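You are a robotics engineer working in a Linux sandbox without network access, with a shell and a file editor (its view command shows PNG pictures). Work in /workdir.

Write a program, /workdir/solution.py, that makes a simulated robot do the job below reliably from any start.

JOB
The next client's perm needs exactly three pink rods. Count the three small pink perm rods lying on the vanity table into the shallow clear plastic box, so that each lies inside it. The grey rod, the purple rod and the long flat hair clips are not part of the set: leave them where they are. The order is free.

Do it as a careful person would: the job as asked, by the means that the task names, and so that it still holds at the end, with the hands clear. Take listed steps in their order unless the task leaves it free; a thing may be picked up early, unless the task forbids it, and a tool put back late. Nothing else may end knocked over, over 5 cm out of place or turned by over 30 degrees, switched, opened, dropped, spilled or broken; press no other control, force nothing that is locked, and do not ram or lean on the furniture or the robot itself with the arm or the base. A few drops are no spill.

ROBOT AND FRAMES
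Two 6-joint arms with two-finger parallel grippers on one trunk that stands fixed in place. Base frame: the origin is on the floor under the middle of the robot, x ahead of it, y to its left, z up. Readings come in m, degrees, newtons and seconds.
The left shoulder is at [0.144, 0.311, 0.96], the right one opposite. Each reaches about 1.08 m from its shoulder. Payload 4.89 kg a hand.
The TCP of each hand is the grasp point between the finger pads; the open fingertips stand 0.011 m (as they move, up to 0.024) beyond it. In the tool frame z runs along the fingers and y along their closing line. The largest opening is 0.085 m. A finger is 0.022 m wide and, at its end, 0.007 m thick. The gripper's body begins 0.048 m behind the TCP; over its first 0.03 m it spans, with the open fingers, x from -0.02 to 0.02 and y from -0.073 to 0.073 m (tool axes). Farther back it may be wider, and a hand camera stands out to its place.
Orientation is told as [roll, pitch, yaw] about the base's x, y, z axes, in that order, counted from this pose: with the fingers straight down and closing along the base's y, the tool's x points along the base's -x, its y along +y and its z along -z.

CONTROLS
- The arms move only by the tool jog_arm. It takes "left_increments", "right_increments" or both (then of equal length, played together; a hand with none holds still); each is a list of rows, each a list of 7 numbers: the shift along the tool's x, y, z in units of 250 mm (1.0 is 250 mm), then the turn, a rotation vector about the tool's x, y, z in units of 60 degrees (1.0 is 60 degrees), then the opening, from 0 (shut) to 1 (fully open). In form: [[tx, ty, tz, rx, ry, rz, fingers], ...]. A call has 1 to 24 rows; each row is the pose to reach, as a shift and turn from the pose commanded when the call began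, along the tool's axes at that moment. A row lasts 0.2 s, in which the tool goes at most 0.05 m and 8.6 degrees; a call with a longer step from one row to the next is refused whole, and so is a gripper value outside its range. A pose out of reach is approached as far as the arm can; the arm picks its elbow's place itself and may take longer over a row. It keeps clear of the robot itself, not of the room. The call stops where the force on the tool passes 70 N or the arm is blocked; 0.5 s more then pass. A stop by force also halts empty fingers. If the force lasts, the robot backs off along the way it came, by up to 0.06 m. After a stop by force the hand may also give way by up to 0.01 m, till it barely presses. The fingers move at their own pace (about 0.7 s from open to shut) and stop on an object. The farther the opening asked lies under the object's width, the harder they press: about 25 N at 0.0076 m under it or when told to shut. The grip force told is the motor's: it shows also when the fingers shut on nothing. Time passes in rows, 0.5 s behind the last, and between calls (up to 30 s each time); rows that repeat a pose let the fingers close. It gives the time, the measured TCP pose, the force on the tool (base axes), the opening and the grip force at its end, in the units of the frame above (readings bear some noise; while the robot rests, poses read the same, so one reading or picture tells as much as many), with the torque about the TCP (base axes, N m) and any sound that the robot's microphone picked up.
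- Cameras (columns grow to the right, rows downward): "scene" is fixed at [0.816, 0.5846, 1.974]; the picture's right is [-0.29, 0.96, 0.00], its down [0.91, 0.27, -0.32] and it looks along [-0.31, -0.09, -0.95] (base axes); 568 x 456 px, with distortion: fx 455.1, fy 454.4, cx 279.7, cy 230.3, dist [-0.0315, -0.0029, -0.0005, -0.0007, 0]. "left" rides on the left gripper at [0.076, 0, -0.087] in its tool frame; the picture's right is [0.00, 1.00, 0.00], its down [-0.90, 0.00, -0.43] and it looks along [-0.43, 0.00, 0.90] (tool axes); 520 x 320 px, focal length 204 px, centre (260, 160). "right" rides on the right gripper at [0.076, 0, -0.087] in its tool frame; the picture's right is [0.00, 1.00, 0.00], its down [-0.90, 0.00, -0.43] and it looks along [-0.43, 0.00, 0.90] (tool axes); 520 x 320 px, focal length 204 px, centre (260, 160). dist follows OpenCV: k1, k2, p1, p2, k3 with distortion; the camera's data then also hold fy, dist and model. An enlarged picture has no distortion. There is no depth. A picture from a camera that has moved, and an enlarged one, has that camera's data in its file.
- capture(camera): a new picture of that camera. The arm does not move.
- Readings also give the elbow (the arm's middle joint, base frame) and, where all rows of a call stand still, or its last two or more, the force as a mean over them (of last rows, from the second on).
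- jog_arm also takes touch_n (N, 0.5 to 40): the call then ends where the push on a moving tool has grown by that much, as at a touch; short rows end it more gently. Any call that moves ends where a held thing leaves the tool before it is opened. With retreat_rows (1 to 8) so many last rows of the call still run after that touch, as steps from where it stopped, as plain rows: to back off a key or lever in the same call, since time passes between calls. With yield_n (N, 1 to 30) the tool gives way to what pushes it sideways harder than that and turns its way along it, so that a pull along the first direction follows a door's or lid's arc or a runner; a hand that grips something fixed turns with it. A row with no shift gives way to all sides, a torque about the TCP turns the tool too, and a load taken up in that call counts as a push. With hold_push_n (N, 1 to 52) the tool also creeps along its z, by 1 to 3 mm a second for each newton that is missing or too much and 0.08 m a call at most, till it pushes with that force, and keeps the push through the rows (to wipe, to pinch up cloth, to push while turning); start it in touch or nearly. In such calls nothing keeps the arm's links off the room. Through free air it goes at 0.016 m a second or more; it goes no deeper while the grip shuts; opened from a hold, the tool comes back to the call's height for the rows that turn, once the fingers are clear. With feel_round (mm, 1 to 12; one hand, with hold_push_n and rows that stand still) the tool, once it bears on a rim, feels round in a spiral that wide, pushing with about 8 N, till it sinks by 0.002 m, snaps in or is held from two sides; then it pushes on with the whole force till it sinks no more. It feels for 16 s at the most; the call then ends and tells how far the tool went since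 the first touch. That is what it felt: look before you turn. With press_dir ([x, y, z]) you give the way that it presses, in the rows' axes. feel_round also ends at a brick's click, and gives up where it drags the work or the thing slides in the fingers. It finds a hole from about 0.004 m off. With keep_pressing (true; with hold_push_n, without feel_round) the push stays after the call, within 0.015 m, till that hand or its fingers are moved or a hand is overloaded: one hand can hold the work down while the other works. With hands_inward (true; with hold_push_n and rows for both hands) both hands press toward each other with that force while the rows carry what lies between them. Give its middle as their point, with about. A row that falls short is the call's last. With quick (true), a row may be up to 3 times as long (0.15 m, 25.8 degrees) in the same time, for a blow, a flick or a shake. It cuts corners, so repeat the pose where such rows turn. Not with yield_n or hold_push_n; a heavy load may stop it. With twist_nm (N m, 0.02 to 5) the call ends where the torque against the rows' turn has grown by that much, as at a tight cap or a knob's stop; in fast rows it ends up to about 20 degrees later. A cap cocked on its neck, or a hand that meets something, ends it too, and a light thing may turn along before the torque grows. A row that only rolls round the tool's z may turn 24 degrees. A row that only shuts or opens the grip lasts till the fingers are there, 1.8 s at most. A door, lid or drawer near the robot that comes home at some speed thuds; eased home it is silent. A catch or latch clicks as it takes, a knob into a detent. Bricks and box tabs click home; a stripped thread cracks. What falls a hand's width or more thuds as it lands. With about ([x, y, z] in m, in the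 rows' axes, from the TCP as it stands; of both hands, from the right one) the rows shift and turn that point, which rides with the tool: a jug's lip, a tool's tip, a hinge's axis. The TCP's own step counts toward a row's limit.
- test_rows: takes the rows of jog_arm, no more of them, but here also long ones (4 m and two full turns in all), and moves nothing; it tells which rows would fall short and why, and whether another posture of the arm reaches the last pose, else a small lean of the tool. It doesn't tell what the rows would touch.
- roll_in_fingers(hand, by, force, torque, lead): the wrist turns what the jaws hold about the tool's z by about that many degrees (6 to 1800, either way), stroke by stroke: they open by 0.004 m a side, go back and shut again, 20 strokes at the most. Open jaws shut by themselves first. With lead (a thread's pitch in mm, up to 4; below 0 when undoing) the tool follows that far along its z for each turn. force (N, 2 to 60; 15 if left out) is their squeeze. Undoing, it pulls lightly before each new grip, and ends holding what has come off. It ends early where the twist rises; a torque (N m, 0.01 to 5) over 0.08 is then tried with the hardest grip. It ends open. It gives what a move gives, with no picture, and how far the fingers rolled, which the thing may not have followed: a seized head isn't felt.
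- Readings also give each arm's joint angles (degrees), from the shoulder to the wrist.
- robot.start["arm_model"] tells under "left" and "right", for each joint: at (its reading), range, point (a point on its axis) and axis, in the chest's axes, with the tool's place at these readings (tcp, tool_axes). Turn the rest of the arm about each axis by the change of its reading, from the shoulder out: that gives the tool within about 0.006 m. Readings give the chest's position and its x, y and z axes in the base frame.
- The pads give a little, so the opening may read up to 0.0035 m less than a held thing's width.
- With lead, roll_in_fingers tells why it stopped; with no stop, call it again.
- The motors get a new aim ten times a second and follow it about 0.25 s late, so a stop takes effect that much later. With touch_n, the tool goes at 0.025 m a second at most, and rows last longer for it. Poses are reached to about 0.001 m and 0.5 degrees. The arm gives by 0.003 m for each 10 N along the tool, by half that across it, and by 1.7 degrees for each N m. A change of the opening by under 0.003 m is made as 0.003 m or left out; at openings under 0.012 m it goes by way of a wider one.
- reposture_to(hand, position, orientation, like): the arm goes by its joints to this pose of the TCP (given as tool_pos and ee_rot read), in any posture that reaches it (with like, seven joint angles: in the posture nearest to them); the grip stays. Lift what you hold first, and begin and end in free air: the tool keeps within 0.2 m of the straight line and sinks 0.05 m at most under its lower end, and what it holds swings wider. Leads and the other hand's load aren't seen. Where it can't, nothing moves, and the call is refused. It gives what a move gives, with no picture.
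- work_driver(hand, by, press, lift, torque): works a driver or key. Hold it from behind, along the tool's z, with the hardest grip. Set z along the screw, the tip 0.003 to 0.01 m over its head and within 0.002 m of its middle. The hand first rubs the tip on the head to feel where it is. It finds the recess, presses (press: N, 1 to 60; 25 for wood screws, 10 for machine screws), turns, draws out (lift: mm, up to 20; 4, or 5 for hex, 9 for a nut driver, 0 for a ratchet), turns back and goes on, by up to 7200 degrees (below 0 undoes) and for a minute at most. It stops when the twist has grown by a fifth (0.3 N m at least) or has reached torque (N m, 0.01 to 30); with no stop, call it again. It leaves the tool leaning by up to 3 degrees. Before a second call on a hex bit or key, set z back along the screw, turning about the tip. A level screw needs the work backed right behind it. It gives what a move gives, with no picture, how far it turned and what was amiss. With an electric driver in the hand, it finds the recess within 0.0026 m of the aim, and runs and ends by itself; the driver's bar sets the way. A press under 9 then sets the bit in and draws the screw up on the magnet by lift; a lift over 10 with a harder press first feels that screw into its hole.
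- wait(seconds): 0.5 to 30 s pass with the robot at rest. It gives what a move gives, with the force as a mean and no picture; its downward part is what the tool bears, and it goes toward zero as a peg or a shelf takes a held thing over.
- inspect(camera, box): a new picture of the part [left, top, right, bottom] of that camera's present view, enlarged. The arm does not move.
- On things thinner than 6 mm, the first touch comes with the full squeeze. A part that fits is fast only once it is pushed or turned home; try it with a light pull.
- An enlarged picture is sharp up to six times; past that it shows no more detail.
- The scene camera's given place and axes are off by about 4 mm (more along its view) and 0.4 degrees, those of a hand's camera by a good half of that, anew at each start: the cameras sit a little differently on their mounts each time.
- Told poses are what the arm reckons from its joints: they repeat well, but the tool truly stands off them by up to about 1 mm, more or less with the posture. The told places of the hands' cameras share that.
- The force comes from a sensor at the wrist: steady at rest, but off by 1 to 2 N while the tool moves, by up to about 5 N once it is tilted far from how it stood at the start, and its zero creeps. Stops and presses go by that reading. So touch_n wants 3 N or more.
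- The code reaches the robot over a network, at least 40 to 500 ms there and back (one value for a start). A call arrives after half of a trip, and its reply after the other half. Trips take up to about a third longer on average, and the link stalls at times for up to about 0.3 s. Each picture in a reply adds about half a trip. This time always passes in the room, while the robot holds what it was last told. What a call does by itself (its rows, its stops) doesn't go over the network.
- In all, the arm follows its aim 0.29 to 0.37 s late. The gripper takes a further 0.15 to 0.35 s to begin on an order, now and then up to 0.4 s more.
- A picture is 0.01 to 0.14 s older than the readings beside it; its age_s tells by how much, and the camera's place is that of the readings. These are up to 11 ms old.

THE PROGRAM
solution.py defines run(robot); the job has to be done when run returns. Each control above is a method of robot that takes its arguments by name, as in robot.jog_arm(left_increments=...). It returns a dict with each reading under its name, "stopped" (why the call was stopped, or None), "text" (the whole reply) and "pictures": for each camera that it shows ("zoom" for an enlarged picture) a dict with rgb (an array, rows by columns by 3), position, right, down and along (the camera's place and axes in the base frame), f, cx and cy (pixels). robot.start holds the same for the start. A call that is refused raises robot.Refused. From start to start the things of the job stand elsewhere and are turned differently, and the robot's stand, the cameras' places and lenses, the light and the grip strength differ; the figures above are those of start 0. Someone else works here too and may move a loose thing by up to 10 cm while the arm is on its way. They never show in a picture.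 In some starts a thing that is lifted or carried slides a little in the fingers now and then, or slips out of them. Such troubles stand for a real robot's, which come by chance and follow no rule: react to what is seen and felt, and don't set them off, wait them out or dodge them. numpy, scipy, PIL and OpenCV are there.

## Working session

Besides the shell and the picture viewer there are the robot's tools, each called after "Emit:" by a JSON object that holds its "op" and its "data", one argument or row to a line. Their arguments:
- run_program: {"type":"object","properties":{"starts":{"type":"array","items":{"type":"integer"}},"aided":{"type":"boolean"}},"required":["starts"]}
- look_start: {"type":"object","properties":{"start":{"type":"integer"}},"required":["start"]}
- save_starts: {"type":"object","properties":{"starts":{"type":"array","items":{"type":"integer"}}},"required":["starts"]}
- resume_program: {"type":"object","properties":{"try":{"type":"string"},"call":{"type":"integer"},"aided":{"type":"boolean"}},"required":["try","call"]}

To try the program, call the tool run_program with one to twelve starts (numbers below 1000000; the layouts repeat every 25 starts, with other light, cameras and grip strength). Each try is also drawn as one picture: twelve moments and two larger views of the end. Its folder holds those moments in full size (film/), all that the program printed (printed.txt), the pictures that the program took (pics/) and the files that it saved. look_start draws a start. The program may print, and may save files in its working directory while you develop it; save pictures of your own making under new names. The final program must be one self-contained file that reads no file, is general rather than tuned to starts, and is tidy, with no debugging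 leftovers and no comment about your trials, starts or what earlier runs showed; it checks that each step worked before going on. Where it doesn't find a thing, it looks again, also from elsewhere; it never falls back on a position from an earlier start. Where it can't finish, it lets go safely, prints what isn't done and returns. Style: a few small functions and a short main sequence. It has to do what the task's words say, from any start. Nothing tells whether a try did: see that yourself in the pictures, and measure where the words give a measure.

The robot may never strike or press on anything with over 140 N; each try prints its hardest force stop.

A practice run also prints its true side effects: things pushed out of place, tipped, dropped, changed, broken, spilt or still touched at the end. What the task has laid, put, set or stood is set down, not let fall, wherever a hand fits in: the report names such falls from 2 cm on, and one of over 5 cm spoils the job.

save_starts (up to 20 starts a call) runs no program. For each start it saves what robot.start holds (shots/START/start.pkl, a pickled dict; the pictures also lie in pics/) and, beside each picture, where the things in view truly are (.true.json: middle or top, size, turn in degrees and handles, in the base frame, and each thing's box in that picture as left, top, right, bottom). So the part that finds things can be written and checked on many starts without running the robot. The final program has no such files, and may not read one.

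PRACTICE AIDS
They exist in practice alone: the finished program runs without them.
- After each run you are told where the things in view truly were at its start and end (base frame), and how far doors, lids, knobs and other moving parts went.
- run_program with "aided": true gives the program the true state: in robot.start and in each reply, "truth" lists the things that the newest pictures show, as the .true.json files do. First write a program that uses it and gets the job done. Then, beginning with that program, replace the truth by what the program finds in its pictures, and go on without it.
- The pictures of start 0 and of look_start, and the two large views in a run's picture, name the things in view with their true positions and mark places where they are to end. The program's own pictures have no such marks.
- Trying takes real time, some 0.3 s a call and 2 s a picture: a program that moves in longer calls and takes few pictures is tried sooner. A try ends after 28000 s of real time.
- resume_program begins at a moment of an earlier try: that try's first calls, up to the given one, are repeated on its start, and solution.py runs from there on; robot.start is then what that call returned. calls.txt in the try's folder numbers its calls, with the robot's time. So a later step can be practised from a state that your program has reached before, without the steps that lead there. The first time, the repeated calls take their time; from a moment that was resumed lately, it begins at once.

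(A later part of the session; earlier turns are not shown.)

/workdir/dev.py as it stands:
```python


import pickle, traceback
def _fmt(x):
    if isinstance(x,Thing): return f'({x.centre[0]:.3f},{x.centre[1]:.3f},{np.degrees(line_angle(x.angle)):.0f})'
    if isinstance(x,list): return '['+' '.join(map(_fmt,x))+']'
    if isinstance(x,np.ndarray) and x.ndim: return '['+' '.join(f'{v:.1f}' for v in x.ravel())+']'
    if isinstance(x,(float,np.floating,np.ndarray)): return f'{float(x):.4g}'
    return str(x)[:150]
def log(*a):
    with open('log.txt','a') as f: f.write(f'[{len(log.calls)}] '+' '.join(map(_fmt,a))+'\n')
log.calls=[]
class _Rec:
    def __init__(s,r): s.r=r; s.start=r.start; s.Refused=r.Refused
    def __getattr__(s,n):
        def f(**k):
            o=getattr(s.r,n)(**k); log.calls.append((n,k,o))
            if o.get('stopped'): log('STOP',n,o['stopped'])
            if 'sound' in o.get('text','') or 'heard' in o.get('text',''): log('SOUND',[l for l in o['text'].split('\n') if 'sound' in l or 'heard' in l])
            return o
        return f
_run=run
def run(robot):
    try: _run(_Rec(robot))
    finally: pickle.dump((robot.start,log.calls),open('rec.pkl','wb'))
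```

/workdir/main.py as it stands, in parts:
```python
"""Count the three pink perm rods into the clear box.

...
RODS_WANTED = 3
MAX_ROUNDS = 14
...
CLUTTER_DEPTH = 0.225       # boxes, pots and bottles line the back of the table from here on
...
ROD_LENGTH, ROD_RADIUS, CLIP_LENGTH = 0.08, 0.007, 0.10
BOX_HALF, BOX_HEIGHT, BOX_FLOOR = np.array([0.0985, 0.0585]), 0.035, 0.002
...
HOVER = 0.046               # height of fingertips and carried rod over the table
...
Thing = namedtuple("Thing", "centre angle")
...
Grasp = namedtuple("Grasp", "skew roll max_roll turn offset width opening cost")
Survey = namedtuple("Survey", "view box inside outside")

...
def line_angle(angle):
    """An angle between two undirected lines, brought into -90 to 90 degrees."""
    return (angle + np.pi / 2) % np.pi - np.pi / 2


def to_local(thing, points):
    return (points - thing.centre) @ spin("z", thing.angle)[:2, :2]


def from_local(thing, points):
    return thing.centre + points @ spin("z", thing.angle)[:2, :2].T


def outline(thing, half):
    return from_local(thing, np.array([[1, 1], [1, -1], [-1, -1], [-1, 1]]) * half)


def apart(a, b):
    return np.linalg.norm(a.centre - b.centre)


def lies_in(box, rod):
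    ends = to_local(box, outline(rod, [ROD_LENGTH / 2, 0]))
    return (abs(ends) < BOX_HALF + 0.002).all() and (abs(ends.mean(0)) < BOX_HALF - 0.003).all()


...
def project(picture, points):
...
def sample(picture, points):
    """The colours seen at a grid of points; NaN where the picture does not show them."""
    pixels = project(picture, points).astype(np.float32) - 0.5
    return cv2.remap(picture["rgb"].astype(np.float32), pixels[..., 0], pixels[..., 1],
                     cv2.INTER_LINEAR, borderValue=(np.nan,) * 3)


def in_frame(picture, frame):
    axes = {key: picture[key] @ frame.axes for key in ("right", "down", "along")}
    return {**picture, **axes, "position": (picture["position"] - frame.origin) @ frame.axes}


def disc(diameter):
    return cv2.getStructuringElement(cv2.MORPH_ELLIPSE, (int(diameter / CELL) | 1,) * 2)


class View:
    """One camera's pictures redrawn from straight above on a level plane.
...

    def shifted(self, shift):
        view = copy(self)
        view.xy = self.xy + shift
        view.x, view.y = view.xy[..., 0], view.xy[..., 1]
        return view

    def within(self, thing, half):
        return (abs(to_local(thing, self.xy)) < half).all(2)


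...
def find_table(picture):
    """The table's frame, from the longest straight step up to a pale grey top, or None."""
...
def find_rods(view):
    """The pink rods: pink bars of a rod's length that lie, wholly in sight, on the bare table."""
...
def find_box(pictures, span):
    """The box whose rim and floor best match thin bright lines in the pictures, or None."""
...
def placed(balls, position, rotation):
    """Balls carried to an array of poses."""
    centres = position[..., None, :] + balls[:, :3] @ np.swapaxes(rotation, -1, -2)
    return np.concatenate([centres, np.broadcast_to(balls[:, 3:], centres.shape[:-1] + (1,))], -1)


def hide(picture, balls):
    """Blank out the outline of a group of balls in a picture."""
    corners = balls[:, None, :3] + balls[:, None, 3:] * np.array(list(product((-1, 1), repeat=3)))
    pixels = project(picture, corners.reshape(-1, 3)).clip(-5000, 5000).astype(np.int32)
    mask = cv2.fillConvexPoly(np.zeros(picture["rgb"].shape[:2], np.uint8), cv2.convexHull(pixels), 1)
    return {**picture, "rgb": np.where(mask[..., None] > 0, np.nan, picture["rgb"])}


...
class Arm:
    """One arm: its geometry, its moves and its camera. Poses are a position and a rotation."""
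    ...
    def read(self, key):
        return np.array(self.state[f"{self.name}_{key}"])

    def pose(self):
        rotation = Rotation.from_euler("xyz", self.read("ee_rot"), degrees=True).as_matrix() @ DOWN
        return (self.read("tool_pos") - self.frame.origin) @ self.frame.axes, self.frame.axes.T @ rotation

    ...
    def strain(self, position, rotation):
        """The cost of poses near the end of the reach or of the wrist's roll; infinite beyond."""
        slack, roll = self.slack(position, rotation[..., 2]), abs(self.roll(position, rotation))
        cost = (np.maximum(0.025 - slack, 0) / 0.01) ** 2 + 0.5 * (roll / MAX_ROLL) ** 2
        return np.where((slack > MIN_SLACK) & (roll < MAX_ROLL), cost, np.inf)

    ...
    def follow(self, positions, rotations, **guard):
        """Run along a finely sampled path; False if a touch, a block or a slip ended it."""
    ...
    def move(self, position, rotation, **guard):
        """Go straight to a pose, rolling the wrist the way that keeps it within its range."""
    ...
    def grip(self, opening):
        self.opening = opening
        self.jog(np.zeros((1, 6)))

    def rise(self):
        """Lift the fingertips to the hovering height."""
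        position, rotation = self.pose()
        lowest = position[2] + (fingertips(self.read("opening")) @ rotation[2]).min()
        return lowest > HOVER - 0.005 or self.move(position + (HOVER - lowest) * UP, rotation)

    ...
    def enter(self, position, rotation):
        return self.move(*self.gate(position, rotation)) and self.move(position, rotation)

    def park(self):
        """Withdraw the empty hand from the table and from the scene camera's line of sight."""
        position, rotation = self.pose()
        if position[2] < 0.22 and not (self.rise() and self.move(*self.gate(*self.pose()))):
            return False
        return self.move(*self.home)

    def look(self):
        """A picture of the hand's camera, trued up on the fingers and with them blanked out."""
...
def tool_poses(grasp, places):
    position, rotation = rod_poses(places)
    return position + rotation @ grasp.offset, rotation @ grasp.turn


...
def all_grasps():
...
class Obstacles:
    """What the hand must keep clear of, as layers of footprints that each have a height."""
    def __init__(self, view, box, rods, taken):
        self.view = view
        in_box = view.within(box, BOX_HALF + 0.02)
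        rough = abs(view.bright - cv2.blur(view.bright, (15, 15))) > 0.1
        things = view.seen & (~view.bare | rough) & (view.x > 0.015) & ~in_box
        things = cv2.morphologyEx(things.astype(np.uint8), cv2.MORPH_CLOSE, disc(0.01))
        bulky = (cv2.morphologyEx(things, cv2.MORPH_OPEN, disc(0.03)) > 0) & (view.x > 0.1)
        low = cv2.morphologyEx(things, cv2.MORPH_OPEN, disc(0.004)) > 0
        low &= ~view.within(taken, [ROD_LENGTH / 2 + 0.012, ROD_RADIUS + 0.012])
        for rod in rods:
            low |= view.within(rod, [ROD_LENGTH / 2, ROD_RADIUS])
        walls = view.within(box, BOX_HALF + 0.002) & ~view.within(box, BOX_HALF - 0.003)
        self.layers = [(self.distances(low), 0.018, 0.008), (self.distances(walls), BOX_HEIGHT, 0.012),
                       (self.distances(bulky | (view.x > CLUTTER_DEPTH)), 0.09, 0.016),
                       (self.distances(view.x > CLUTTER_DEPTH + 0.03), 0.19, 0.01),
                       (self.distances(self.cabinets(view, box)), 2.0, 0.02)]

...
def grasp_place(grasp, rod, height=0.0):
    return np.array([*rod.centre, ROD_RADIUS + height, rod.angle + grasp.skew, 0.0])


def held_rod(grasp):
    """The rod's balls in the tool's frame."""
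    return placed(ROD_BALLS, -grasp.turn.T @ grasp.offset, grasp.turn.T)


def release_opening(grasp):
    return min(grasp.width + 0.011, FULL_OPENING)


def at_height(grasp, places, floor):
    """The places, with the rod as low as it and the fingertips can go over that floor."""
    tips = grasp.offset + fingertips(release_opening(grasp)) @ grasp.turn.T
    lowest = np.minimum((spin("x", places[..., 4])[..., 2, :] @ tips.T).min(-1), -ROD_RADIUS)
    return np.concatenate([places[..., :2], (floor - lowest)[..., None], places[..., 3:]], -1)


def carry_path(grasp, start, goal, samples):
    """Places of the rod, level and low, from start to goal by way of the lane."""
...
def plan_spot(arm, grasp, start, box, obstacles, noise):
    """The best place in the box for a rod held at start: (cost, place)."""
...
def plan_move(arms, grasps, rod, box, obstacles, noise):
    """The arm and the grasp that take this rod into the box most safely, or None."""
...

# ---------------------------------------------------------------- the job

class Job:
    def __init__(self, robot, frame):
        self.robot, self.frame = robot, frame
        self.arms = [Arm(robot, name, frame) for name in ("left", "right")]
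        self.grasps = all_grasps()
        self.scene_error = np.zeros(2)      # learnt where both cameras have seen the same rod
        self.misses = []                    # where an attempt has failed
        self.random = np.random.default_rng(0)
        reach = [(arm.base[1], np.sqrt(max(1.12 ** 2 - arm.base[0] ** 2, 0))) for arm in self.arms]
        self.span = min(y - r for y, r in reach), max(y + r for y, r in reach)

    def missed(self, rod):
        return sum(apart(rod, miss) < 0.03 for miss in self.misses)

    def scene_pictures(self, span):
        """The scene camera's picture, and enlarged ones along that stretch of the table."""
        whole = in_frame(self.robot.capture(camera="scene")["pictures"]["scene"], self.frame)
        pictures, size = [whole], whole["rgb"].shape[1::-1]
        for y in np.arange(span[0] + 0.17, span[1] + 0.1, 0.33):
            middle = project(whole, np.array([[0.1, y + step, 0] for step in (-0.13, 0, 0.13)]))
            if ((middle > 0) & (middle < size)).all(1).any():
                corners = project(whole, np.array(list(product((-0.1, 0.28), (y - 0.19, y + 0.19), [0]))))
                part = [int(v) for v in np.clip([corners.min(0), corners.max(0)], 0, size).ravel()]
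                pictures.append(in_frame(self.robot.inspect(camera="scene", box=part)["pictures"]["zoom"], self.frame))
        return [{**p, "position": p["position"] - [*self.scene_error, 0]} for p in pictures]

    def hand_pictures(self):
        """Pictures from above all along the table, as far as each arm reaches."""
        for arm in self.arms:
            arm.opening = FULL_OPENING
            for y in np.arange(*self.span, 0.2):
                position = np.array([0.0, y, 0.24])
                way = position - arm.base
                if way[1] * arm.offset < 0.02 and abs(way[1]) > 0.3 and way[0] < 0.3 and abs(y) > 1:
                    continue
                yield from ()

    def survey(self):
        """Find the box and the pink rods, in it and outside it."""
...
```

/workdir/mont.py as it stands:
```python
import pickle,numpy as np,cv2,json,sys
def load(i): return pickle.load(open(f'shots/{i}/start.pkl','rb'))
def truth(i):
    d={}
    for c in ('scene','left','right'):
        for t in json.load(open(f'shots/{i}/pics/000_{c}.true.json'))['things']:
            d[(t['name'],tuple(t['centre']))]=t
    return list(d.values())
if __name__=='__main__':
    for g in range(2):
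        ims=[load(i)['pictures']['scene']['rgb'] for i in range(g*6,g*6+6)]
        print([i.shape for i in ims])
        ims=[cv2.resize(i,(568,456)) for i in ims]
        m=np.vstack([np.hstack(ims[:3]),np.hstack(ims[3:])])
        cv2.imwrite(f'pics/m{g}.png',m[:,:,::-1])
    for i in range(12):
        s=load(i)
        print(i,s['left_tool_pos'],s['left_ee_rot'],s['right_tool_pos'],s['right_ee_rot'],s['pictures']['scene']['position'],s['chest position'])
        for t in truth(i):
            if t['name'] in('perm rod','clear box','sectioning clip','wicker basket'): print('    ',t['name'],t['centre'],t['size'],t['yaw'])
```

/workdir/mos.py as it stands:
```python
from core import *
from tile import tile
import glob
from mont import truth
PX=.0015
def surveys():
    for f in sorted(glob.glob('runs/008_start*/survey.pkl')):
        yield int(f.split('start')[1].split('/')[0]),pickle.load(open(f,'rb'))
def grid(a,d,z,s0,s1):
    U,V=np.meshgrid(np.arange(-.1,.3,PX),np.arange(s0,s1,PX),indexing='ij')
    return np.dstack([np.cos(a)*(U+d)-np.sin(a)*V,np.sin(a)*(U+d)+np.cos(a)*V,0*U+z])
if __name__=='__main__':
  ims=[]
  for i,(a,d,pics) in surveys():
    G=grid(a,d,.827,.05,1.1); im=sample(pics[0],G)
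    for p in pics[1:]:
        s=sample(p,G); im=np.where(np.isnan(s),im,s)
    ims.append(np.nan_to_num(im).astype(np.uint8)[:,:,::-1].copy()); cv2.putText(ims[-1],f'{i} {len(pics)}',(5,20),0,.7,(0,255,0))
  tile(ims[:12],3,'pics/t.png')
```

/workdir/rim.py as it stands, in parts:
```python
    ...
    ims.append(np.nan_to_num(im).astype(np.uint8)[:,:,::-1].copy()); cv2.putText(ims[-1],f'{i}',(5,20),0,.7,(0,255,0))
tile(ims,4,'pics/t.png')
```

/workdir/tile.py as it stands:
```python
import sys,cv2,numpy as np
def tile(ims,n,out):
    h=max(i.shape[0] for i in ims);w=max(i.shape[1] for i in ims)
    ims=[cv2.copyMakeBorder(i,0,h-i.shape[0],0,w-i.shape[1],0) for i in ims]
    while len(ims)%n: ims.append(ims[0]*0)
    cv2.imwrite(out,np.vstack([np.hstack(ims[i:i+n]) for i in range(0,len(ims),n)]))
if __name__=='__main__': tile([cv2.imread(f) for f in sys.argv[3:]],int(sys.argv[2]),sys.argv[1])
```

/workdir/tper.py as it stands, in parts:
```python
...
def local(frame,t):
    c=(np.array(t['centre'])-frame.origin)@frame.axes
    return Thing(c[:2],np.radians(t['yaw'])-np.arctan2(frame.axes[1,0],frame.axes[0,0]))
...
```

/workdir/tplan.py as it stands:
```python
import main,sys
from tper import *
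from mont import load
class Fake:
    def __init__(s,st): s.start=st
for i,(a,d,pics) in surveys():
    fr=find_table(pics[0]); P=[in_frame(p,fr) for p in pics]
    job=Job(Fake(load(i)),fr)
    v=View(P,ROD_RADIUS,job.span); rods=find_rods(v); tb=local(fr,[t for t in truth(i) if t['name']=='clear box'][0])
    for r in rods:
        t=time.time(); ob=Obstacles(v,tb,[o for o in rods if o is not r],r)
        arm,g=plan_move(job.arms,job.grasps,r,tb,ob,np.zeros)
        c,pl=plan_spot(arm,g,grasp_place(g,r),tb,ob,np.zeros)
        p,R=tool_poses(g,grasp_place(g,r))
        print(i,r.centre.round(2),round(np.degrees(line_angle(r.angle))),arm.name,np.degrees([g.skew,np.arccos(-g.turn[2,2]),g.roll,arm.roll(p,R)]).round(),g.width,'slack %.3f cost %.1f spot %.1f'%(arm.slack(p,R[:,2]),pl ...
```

```bash
cd /workdir && cat tper.py | head -40; cat > tobs.py <<'E'
import main,sys
from tper import *
from mont import load
from tile import tile
class Fake:
    def __init__(s,st): s.start=st
ims=[]
for i,(a,d,pics) in surveys():
    if i not in map(int,sys.argv[1:]): continue
    fr=find_table(pics[0]); P=[in_frame(p,fr) for p in pics]
    job=Job(Fake(load(i)),fr)
    v=View(P,ROD_RADIUS,job.span); rods=find_rods(v); tb=local(fr,[t for t in truth(i) if t['name']=='clear box'][0])
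    ob=Obstacles(v,tb,rods[1:],rods[0])
    pts=np.dstack([v.xy,0*v.x+ROD_RADIUS]); rgb=np.full(pts.shape,np.nan,np.float32)
    for p in P:
        s=sample(p,pts); rgb=np.where(np.isnan(s),rgb,s)
    im=np.nan_to_num(rgb).astype(np.uint8)[:,:,::-1].copy()
    for (dd,h,m),c in zip(ob.layers,[(0,255,0),(255,0,0),(0,0,255),(0,255,255),(255,0,255),(255,255,0)]):
        cs,_=cv2.findContours((dd<0).astype(np.uint8),cv2.RETR_LIST,cv2.CHAIN_APPROX_NONE); cv2.drawContours(im,cs,-1,c,1)
    cv2.putText(im,str(i),(5,20),0,.7,(0,255,0))
    ims.append(im)
tile(ims,1,'pics/t.png')
E
python3 tobs.py 32 33 45 40
```

```text
from main import *
import pickle,glob,time,sys
from mont import truth
from mos import surveys
def local(frame,t):
    c=(np.array(t['centre'])-frame.origin)@frame.axes
    return Thing(c[:2],np.radians(t['yaw'])-np.arctan2(frame.axes[1,0],frame.axes[0,0]))
if __name__=='__main__':
  for i,(a,d,pics) in surveys():
    fr=find_table(pics[0]); P=[in_frame(p,fr) for p in pics]
    T=truth(i); tr=[local(fr,t) for t in T if t['name']=='perm rod'][:3]; tb=[local(fr,t) for t in T if t['name']=='clear box'][0]
    t0=time.time(); v=View(P,ROD_RADIUS,(-.3,1.3)); rods=find_rods(v); t1=time.time()
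    b=find_box(P,(-.3,1.3)); t2=time.time()
    E=[]
    for r in rods:
        t=min(tr,key=lambda t:apart(t,r)); E.append([*(r.centre-t.centre)*1e3,np.degrees(line_angle(r.angle-t.angle))])
    E=np.array(E)
    print(i,len(rods),E.round(1).tolist(),'box',None if b is None else (((b.centre-tb.centre)*1e3-E[:,:2].mean(0)).round(1),np.degrees(line_angle(b.angle-tb.angle)).round(1)),round(find_box.score,2),round(t1-t0,1),round(t2-t1,1))
```

View /workdir/pics/t.png

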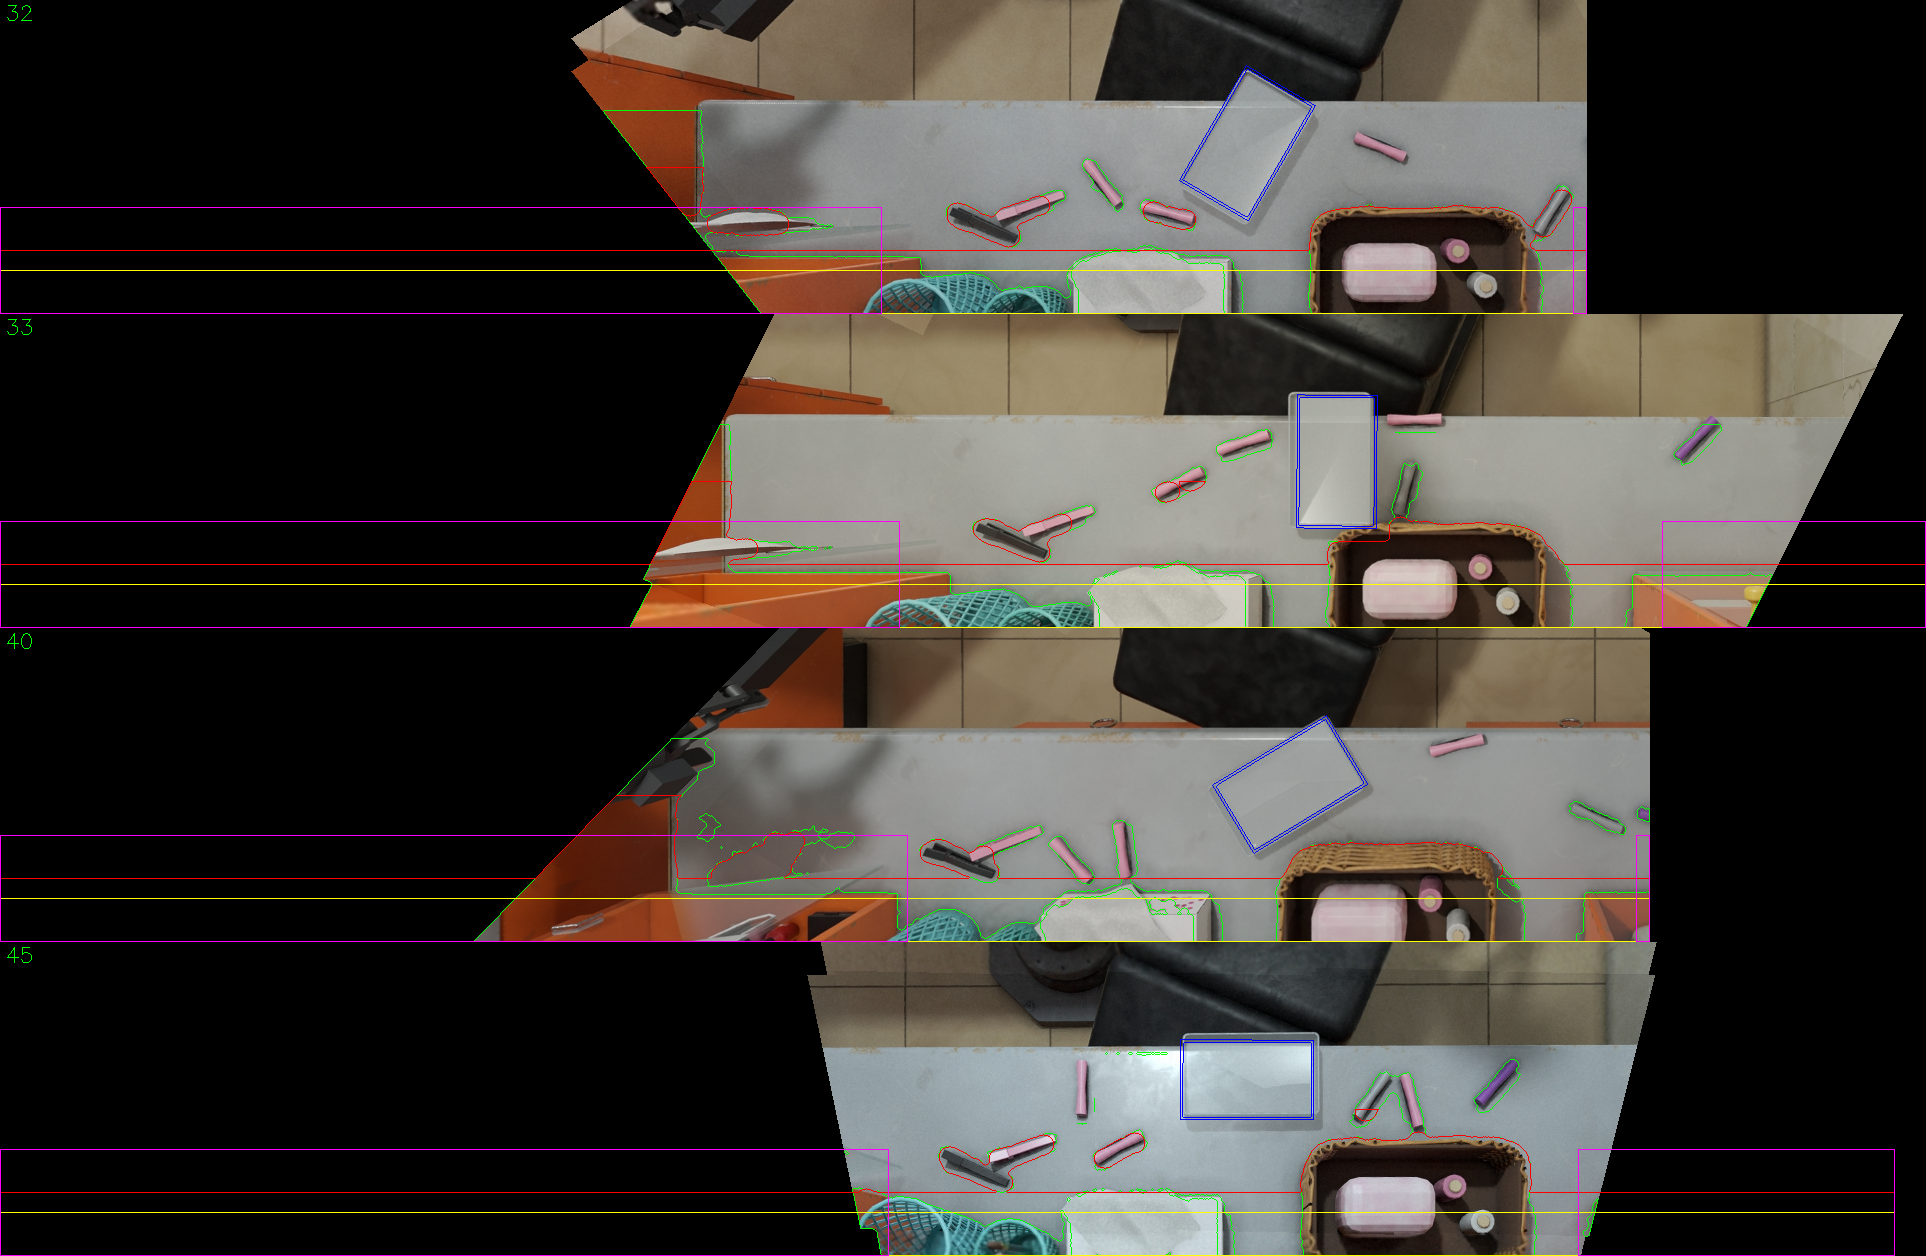

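```bash
cd /workdir && python3 - <<'E'
s=open('main.py').read()
old=s[s.index("        in_box = view.within(box, BOX_HALF + 0.02)"):s.index("        for rod in rods:\n            low |=")]
new='''        level = np.clip(128 + 100 * view.bright, 0, 255).astype(np.uint8)
        uneven = cv2.absdiff(level, cv2.medianBlur(level, 41)) > 14
        things = view.seen & (~view.bare | uneven) & (view.x > 0.015) & ~view.within(box, BOX_HALF + 0.012)
        things = cv2.morphologyEx(things.astype(np.uint8), cv2.MORPH_CLOSE, disc(0.007))
        labels = cv2.connectedComponents(cv2.morphologyEx(things, cv2.MORPH_OPEN, disc(0.045)))[1]
        bulky = np.isin(labels, labels[(labels > 0) & (view.x > CLUTTER_DEPTH)]) & (view.x > 0.12)
        things &= ~view.within(taken, [ROD_LENGTH / 2 + 0.008, ROD_RADIUS + 0.008])
        low = cv2.morphologyEx(things, cv2.MORPH_OPEN, disc(0.006)) > 0
'''
s=s.replace(old,new)
open('main.py','w').write(s)
E
python3 tobs.py 32 33 45 40
```

```text
(no output)
```

View /workdir/pics/t.png

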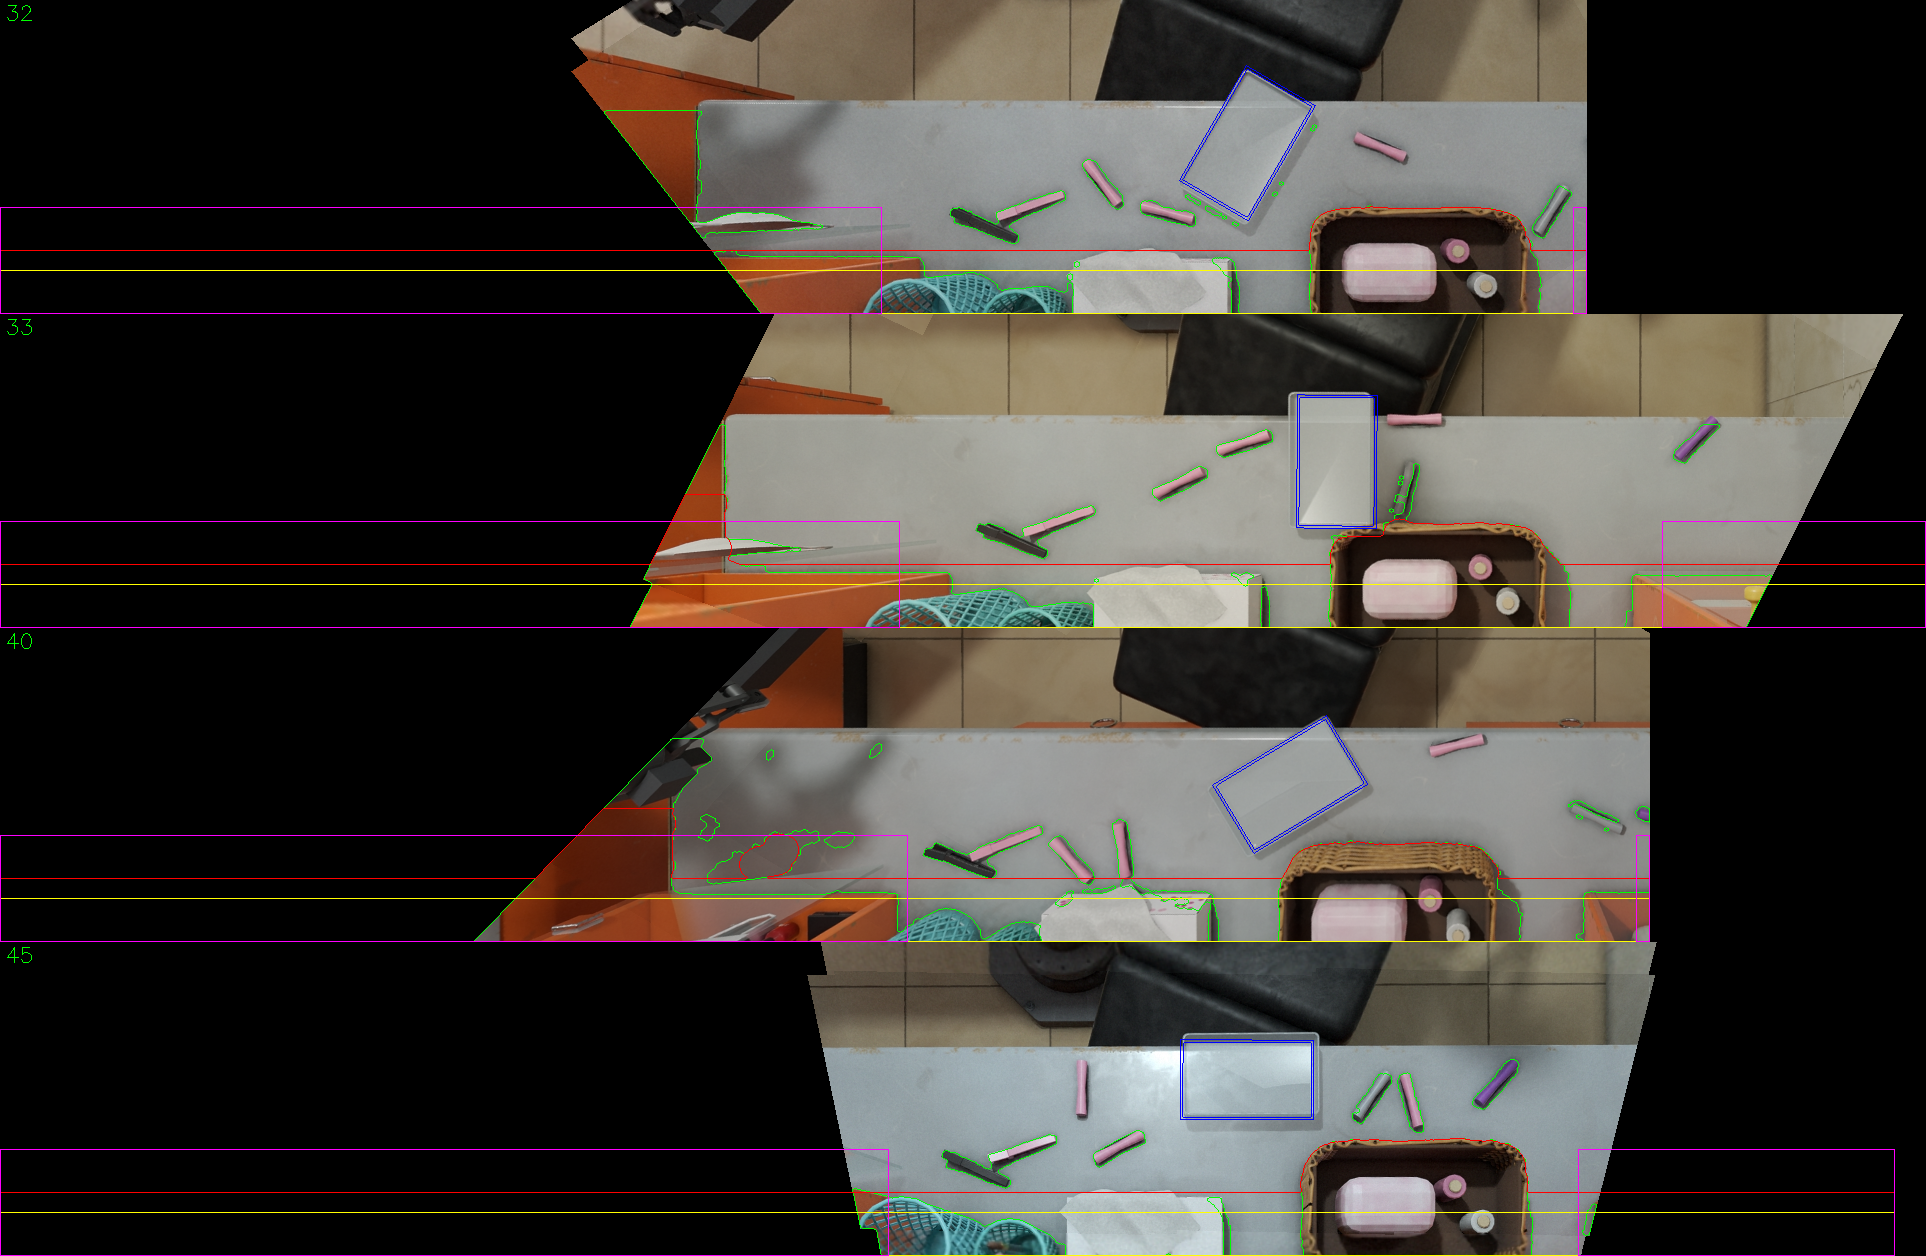

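```bash
cd /workdir && python3 tplan.py
```

```text
26 [0.08 0.34] -13 left [  0.   0.   0. -19.] 0.014 slack 0.385 cost 0.6 spot 0.6 [ 0.015 -0.013] [0. 0.] 1.0
26 [0.07 0.7 ] 56 left [ 0.  0.  0. 14.] 0.014 slack 0.329 cost 0.6 spot 0.6 [-0.015  0.   ] [-90.   0.] 1.0
26 [0.12 0.41] 6 left [ 0.  0.  0. -7.] 0.014 slack 0.349 cost 0.4 spot 0.4 [ 0.03  -0.013] [-0.  0.] 1.0
28 [0.05 0.32] -25 left [  0.   0.   0. -33.] 0.014 slack 0.063 cost 0.6 spot 0.6 [0.03  0.013] [0. 0.] 1.6
28 [0.05 0.75] 56 left [-8. 15.  0. 15.] 0.014 slack 0.031 cost 1.7 spot 1.0 [ 0.03  -0.013] [0. 0.] 0.9
28 [0.19 0.41] -82 right [  0.  31. -15.  32.] 0.014 slack 0.082 cost 38.1 spot 1.8 [0.03 0.  ] [ 0. 16.] 1.3
29 [0.04 0.76] -67 left [  0.  27. -27.  -9.] 0.08 slack 0.030 cost 7.6 spot 1.8 [-0.015 -0.013] [0. 0.] 0.8
29 [0.04 0.2 ] 88 right [ 0.  0.  0. 46.] 0.014 slack 0.359 cost 0.9 spot 0.8 [ 0.03 -0.  ] [-90.   0.] 2.1
29 [0.11 0.37] 12 right [  0.   0.   0. -36.] 0.014 slack 0.184 cost 0.6 spot 0.6 [ 0.045 -0.   ] [90.  0.] 1.3
31 [0.04 0.74] 42 left [0. 8. 0. 8.] 0.014 slack 0.024 cost 1.2 spot 0.7 [ 0.03  -0.013] [0. 0.] 1.0
31 [0.1  0.24] -88 right [ 0.  0.  0. 47.] 0.014 slack 0.336 cost 1.2 spot 1.1 [0.03 0.  ] [-90.  -8.] 1.7
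31 [0.19 0.32] 69 right [  0.  21. -21. -71.] 0.08 slack 0.238 cost 28.0 spot 1.5 [-0.015  0.026] [ 0. 16.] 2.1
32 [0.07 0.73] 68 left [-16.  33.  -8.  24.] 0.014 slack 0.020 cost 6.5 spot 2.1 [ 0.015 -0.   ] [-90.   0.] 1.6
32 [0.12 0.31] 38 right [ 0.  0.  0. -5.] 0.014 slack 0.216 cost 0.5 spot 0.5 [-0.045  0.   ] [-90.   0.] 1.4
32 [0.17 0.41] 75 right [ 0. 17. -8. 30.] 0.014 slack 0.186 cost 2.2 spot 0.7 [-0.045  0.   ] [-90.   8.] 0.9
33 [0.01 0.68] 89 left [ 0.  0.  0. 45.] 0.014 slack 0.390 cost 0.5 spot 0.4 [-0.015 -0.   ] [-90.   0.] 1.1
33 [0.04 0.42] -72 left [ 0.  0.  0. 91.] 0.014 slack 0.422 cost 0.8 spot 0.6 [-0.015 -0.   ] [90.  0.] 1.5
33 [0.1  0.33] -64 left [  0.   0.   0. -68.] 0.014 slack 0.355 cost 0.9 spot 0.8 [ 0.03  -0.013] [0. 0.] 1.4
35 [0.04 0.89] 34 left [ 0. 32.  0. -6.] 0.014 slack 0.032 cost 4.4 spot 1.9 [0. 0.] [0. 0.] 1.1
35 [0.04 0.47] -31 left [  0.   8.   0. -50.] 0.014 slack 0.073 cost 0.9 spot 0.7 [0.015 0.013] [0. 0.] 2.3
35 [0.19 0.5 ] -4 right [-24.  15.   0. -85.] 0.014 slack 0.053 cost 15.3 spot 1.9 [ 0.015 -0.   ] [90.  8.] 2.4
39 [0.11 0.87] 7 left [  8.  45.  -8. -23.] 0.014 slack 0.016 cost 10.0 spot 3.1 [-0.045 -0.   ] [-90.   8.] 1.0
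39 [0.15 0.41] -38 right [ 0.  0.  0. 91.] 0.014 slack 0.150 cost 0.9 spot 0.7 [ 0.03  -0.013] [0. 0.] 1.7
39 [0.18 0.25] 43 right [ 0. 17. 15. -0.] 0.014 slack 0.292 cost 3.8 spot 0.9 [0.045 0.   ] [-90. -16.] 1.2
40 [0.03 0.83] -76 left [-16.  22.  -8.  52.] 0.014 slack 0.031 cost 3.7 spot 1.3 [ 0.045 -0.   ] [90.  8.] 1.2
40 [0.18 0.33] 7 right [ 24.  15.   0. -15.] 0.014 slack 0.281 cost 6.6 spot 1.0 [-0.045  0.   ] [-90.   0.] 1.1
40 [0.2  0.25] 42 right [ 0. 50. 15.  9.] 0.014 slack 0.428 cost 59.9 spot 5.2 [-0.03  0.  ] [-90. -16.] 1.2
42 [0.02 0.7 ] 85 left [ 0.  0.  0. 40.] 0.014 slack 0.373 cost 0.6 spot 0.6 [0.03  0.013] [0. 0.] 1.1
42 [0.07 0.28] -30 left [  0.   0.   0. -30.] 0.014 slack 0.379 cost 0.8 spot 0.8 [-0.    -0.013] [0. 0.] 1.8
42 [0.18 0.21] 38 left [ 8. 17.  8. 56.] 0.014 slack 0.312 cost 4.1 spot 1.2 [-0.    -0.013] [ 0. -8.] 1.1
45 [0.07 0.2 ] -1 left [0. 0. 0. 8.] 0.014 slack 0.306 cost 0.5 spot 0.5 [0.045 0.   ] [-90.   0.] 1.2
45 [0.09 0.7 ] 15 left [  0.   0.   0. -22.] 0.014 slack 0.267 cost 0.6 spot 0.6 [-0.045 -0.   ] [90.  0.] 0.9
45 [0.16 0.26] -62 left [  8.   0.   0. -51.] 0.014 slack 0.239 cost 1.0 spot 0.6 [0.045 0.   ] [-90.   0.] 1.2
48 [0.05 0.15] 17 right [  0.   0.   0. -22.] 0.014 slack 0.415 cost 0.8 spot 0.8 [ 0.015 -0.013] [0. 0.] 1.7
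48 [0.1  0.31] -4 right [  0.   0.   0. -52.] 0.014 slack 0.252 cost 0.6 spot 0.5 [ 0.015 -0.013] [0. 0.] 1.1
48 [0.11 0.64] -15 left [-16.  28.  -8. -60.] 0.014 slack 0.030 cost 4.9 spot 1.5 [0.03  0.013] [0. 8.] 0.9
```

```bash
cd /workdir && python3 - <<'E'
s=open('main.py').read()
s=s.replace("> 14\n","> 10\n").replace("cv2.MORPH_CLOSE, disc(0.007))","cv2.MORPH_CLOSE, disc(0.009))")
s=s.replace("0.09, 0.016),","0.09, 0.011),")
old=s[s.index("    def shifted(self, shift):"):s.index("    def within(self, thing, half):")]
s=s.replace(old,"")
s=s.replace('''def lies_in(box, rod):''','''def shifted(survey, shift):
    """A survey moved as a whole, to take out the scene camera's error."""
    view = copy(survey.view)
    view.xy = view.xy + shift
    box, *rods = (thing and Thing(thing.centre + shift, thing.angle) for thing in [survey.box, *survey.rods])
    return Survey(view, box, rods)


def lies_in(box, rod):''')
s=s.replace('Survey = namedtuple("Survey", "view box inside outside")','Survey = namedtuple("Survey", "view box rods")')
s=s[:s.index("# ---------------------------------------------------------------- the job")]
s+='''# ---------------------------------------------------------------- the job

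class Job:
    def __init__(self, robot, frame):
        self.robot, self.frame = robot, frame
        self.arms = [Arm(robot, name, frame) for name in ("left", "right")]
        self.grasps = all_grasps()
        self.scene_shift = np.zeros(2)      # learnt where both cameras have seen the same rod
        self.misses = []                    # where an attempt has failed
        self.random = np.random.default_rng(0)
        reach = [(arm.base[1], np.sqrt(max(1.12 ** 2 - arm.base[0] ** 2, 0))) for arm in self.arms]
        self.span = min(y - r for y, r in reach), max(y + r for y, r in reach)

    def missed(self, rod):
        return sum(apart(rod, miss) < 0.03 for miss in self.misses)

    def scene_survey(self, span):
        """What the scene camera finds, with enlarged pictures along that stretch of the table."""
        whole = in_frame(self.robot.capture(camera="scene")["pictures"]["scene"], self.frame)
        pictures, size = [whole], whole["rgb"].shape[1::-1]
        for y in np.arange(span[0] + 0.17, span[1] + 0.1, 0.33):
            middle = project(whole, np.array([[0.1, y + step, 0] for step in (-0.13, 0, 0.13)]))
            if ((middle > 0) & (middle < size)).all(1).any():
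                corners = project(whole, np.array(list(product((-0.1, 0.28), (y - 0.19, y + 0.19), [0]))))
                part = [int(v) for v in np.clip([corners.min(0), corners.max(0)], 0, size).ravel()]
                pictures.append(in_frame(self.robot.inspect(camera="scene", box=part)["pictures"]["zoom"], self.frame))
        view = View(pictures, ROD_RADIUS, span)
        return shifted(Survey(view, find_box(pictures, span), find_rods(view)), self.scene_shift)

    def survey(self):
        """Find the box and the pink rods; what the scene camera misses is sought with the hands."""
        view, box, rods = self.scene_survey(self.span)
        log("survey", box, rods, find_box.score)
        return Survey(view, box, rods)

    def pick(self, arm, grasp, rod, floor):
        """Check the rod from close by and lift it. Gives the rod as it was found, or None."""
        arm.opening = grasp.opening
        if not arm.enter(*tool_poses(grasp, grasp_place(grasp, rod, HOVER))):
            return None
        near = find_rods(View([arm.look()], ROD_RADIUS, rod.centre[1] + np.array([-0.15, 0.15])))
        seen = min(near, key=lambda other: apart(other, rod), default=None)
        if seen is None or apart(seen, rod) > 0.028 or abs(line_angle(seen.angle - rod.angle)) > 0.2:
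            log("rod not where it was", rod, near)
            return None
        self.scene_shift += seen.centre - rod.centre
        seen = Thing(seen.centre, rod.angle + line_angle(seen.angle - rod.angle))
        hover, goal = (tool_poses(grasp, grasp_place(grasp, seen, height)) for height in (0.025, floor))
        if not np.isfinite(arm.strain(*hover) + arm.strain(*goal)) or not arm.move(*hover):
            log("strain")
            return None
        if not arm.move(*goal, touch_n=6) and arm.pose()[0][2] > goal[0][2] + 0.002:
            log("early touch", arm.pose()[0] - goal[0], arm.state["stopped"])
            return None
        error = arm.pose()[0] - goal[0]
        arm.grip(0.0)
        log("grasp", arm.name, "err", error * 1e3, "open", float(arm.read("opening")), arm.read("force"), "seen", seen)
        if not (self.holds(arm, grasp) and arm.rise() and self.holds(arm, grasp)):
            log("lost at lift", arm.read("opening"), arm.state["stopped"])
            return None
        return seen

    @staticmethod
    def holds(arm, grasp):
        return abs(arm.read("opening") - grasp.width) < 0.006

    def carry(self, arm, grasp, start, goal):
        return arm.follow(*tool_poses(grasp, carry_path(grasp, start, goal, 400))) and self.holds(arm, grasp)

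    def set_down(self, arm, grasp, place):
        """Lower the rod and let go; False, with the rod lifted again, if it meets something early."""
        position, rotation = tool_poses(grasp, place)
        arm.move(position, rotation, touch_n=5)
        log("down", (arm.pose()[0] - position) * 1e3, arm.state["stopped"], arm.read("opening"), arm.read("force"))
        if self.holds(arm, grasp) and arm.pose()[0][2] > position[2] + 0.008:
            arm.move(*tool_poses(grasp, at_height(grasp, place, HOVER)))
            return False
        arm.grip(release_opening(grasp))
        return True

    def deliver(self, arm, grasp, rod, survey, noise):
        """Carry the held rod to the box, check the box from close by and lay the rod in it."""
        origin = place = grasp_place(grasp, rod)
        view, box, others = survey
        for _ in range(5):
            goal = plan_spot(arm, grasp, place, box, Obstacles(view, box, others, rod), noise)[1]
            if goal is None:
                break
            if not self.carry(arm, grasp, place, goal):
                log("carry ended", arm.state["stopped"], arm.read("opening"))
                return False
            place, span = goal, box.centre[1] + np.array([-0.26, 0.26])
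            picture = hide(arm.look(), placed(held_rod(grasp), *arm.pose()))
            seen = find_box([picture], span)
            log("box", box, seen, find_box.score, "spot", to_local(box, place[:2]) * 1e3)
            seen = seen or self.scene_survey(span).box
            if seen is None:
                break
            seen = Thing(seen.centre, box.angle + line_angle(seen.angle - box.angle))
            moved = np.linalg.norm(outline(seen, BOX_HALF) - outline(box, BOX_HALF), axis=1).max()
            if moved < 0.005 and self.set_down(arm, grasp, place):
                return True
            if moved > 0.025:
                others = [Thing(from_local(seen, to_local(box, other.centre)), other.angle + seen.angle - box.angle)
                          if lies_in(box, other) else other for other in others]
            others += find_rods(View([picture], ROD_RADIUS, span))
            box = seen
        if self.carry(arm, grasp, place, origin):
            self.set_down(arm, grasp, origin)
        return False

    def move_one(self, survey):
        """Move the farthest rod that has given the least trouble; False if none can be moved."""
        outside = [rod for rod in survey.rods if not lies_in(survey.box, rod)]
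        for rod in sorted(outside, key=lambda rod: (
                self.missed(rod), -min(np.linalg.norm(rod.centre - arm.base[:2]) for arm in self.arms))):
            def noise(count):
                return self.random.random(count) * 3 * self.missed(rod)

            rest = survey._replace(rods=[other for other in survey.rods if other is not rod])
            plan = plan_move(self.arms, self.grasps, rod, survey.box, Obstacles(*rest, rod), noise)
            if plan is None:
                continue
            arm, grasp = plan
            log("plan", rod, arm.name, "skew/lean/roll", np.degrees([grasp.skew, np.arccos(-grasp.turn[2, 2]), grasp.roll]), grasp.width, plan_move.cost)
            floor = BOX_FLOOR * (abs(to_local(survey.box, rod.centre)) < BOX_HALF).all()
            held = self.pick(arm, grasp, rod, floor)
            if held is None or not self.deliver(arm, grasp, held, shifted(rest, held.centre - rod.centre), noise):
                self.misses.append(rod)
                arm.grip(grasp.opening)
            return arm.park()
        return False


def count_in_box(survey):
    return sum(lies_in(survey.box, rod) for rod in survey.rods) if survey.box else 0


def run(robot):
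    frame = next(filter(None, (find_table(robot.start["pictures"][name]) for name in ("scene", "left", "right"))), None)
    if frame is None:
        print("Not done: the table was not found; no rod was moved.")
        return
    log.frame = frame
    job = Job(robot, frame)
    for arm in job.arms:
        arm.park()
    survey = job.survey()
    for _ in range(MAX_ROUNDS):
        if count_in_box(survey) >= RODS_WANTED or survey.box is None or not job.move_one(survey):
            break
        survey = job.survey()
    if count_in_box(survey) == RODS_WANTED:
        print("Done: three pink rods lie in the box.")
    else:
        print(f"Not done: {count_in_box(survey)} of {RODS_WANTED} pink rods were seen in the box.")
'''
open('main.py','w').write(s)
E
cat main.py dev.py > solution.py; python3 -c "import solution"
```

```text
(no output)
```

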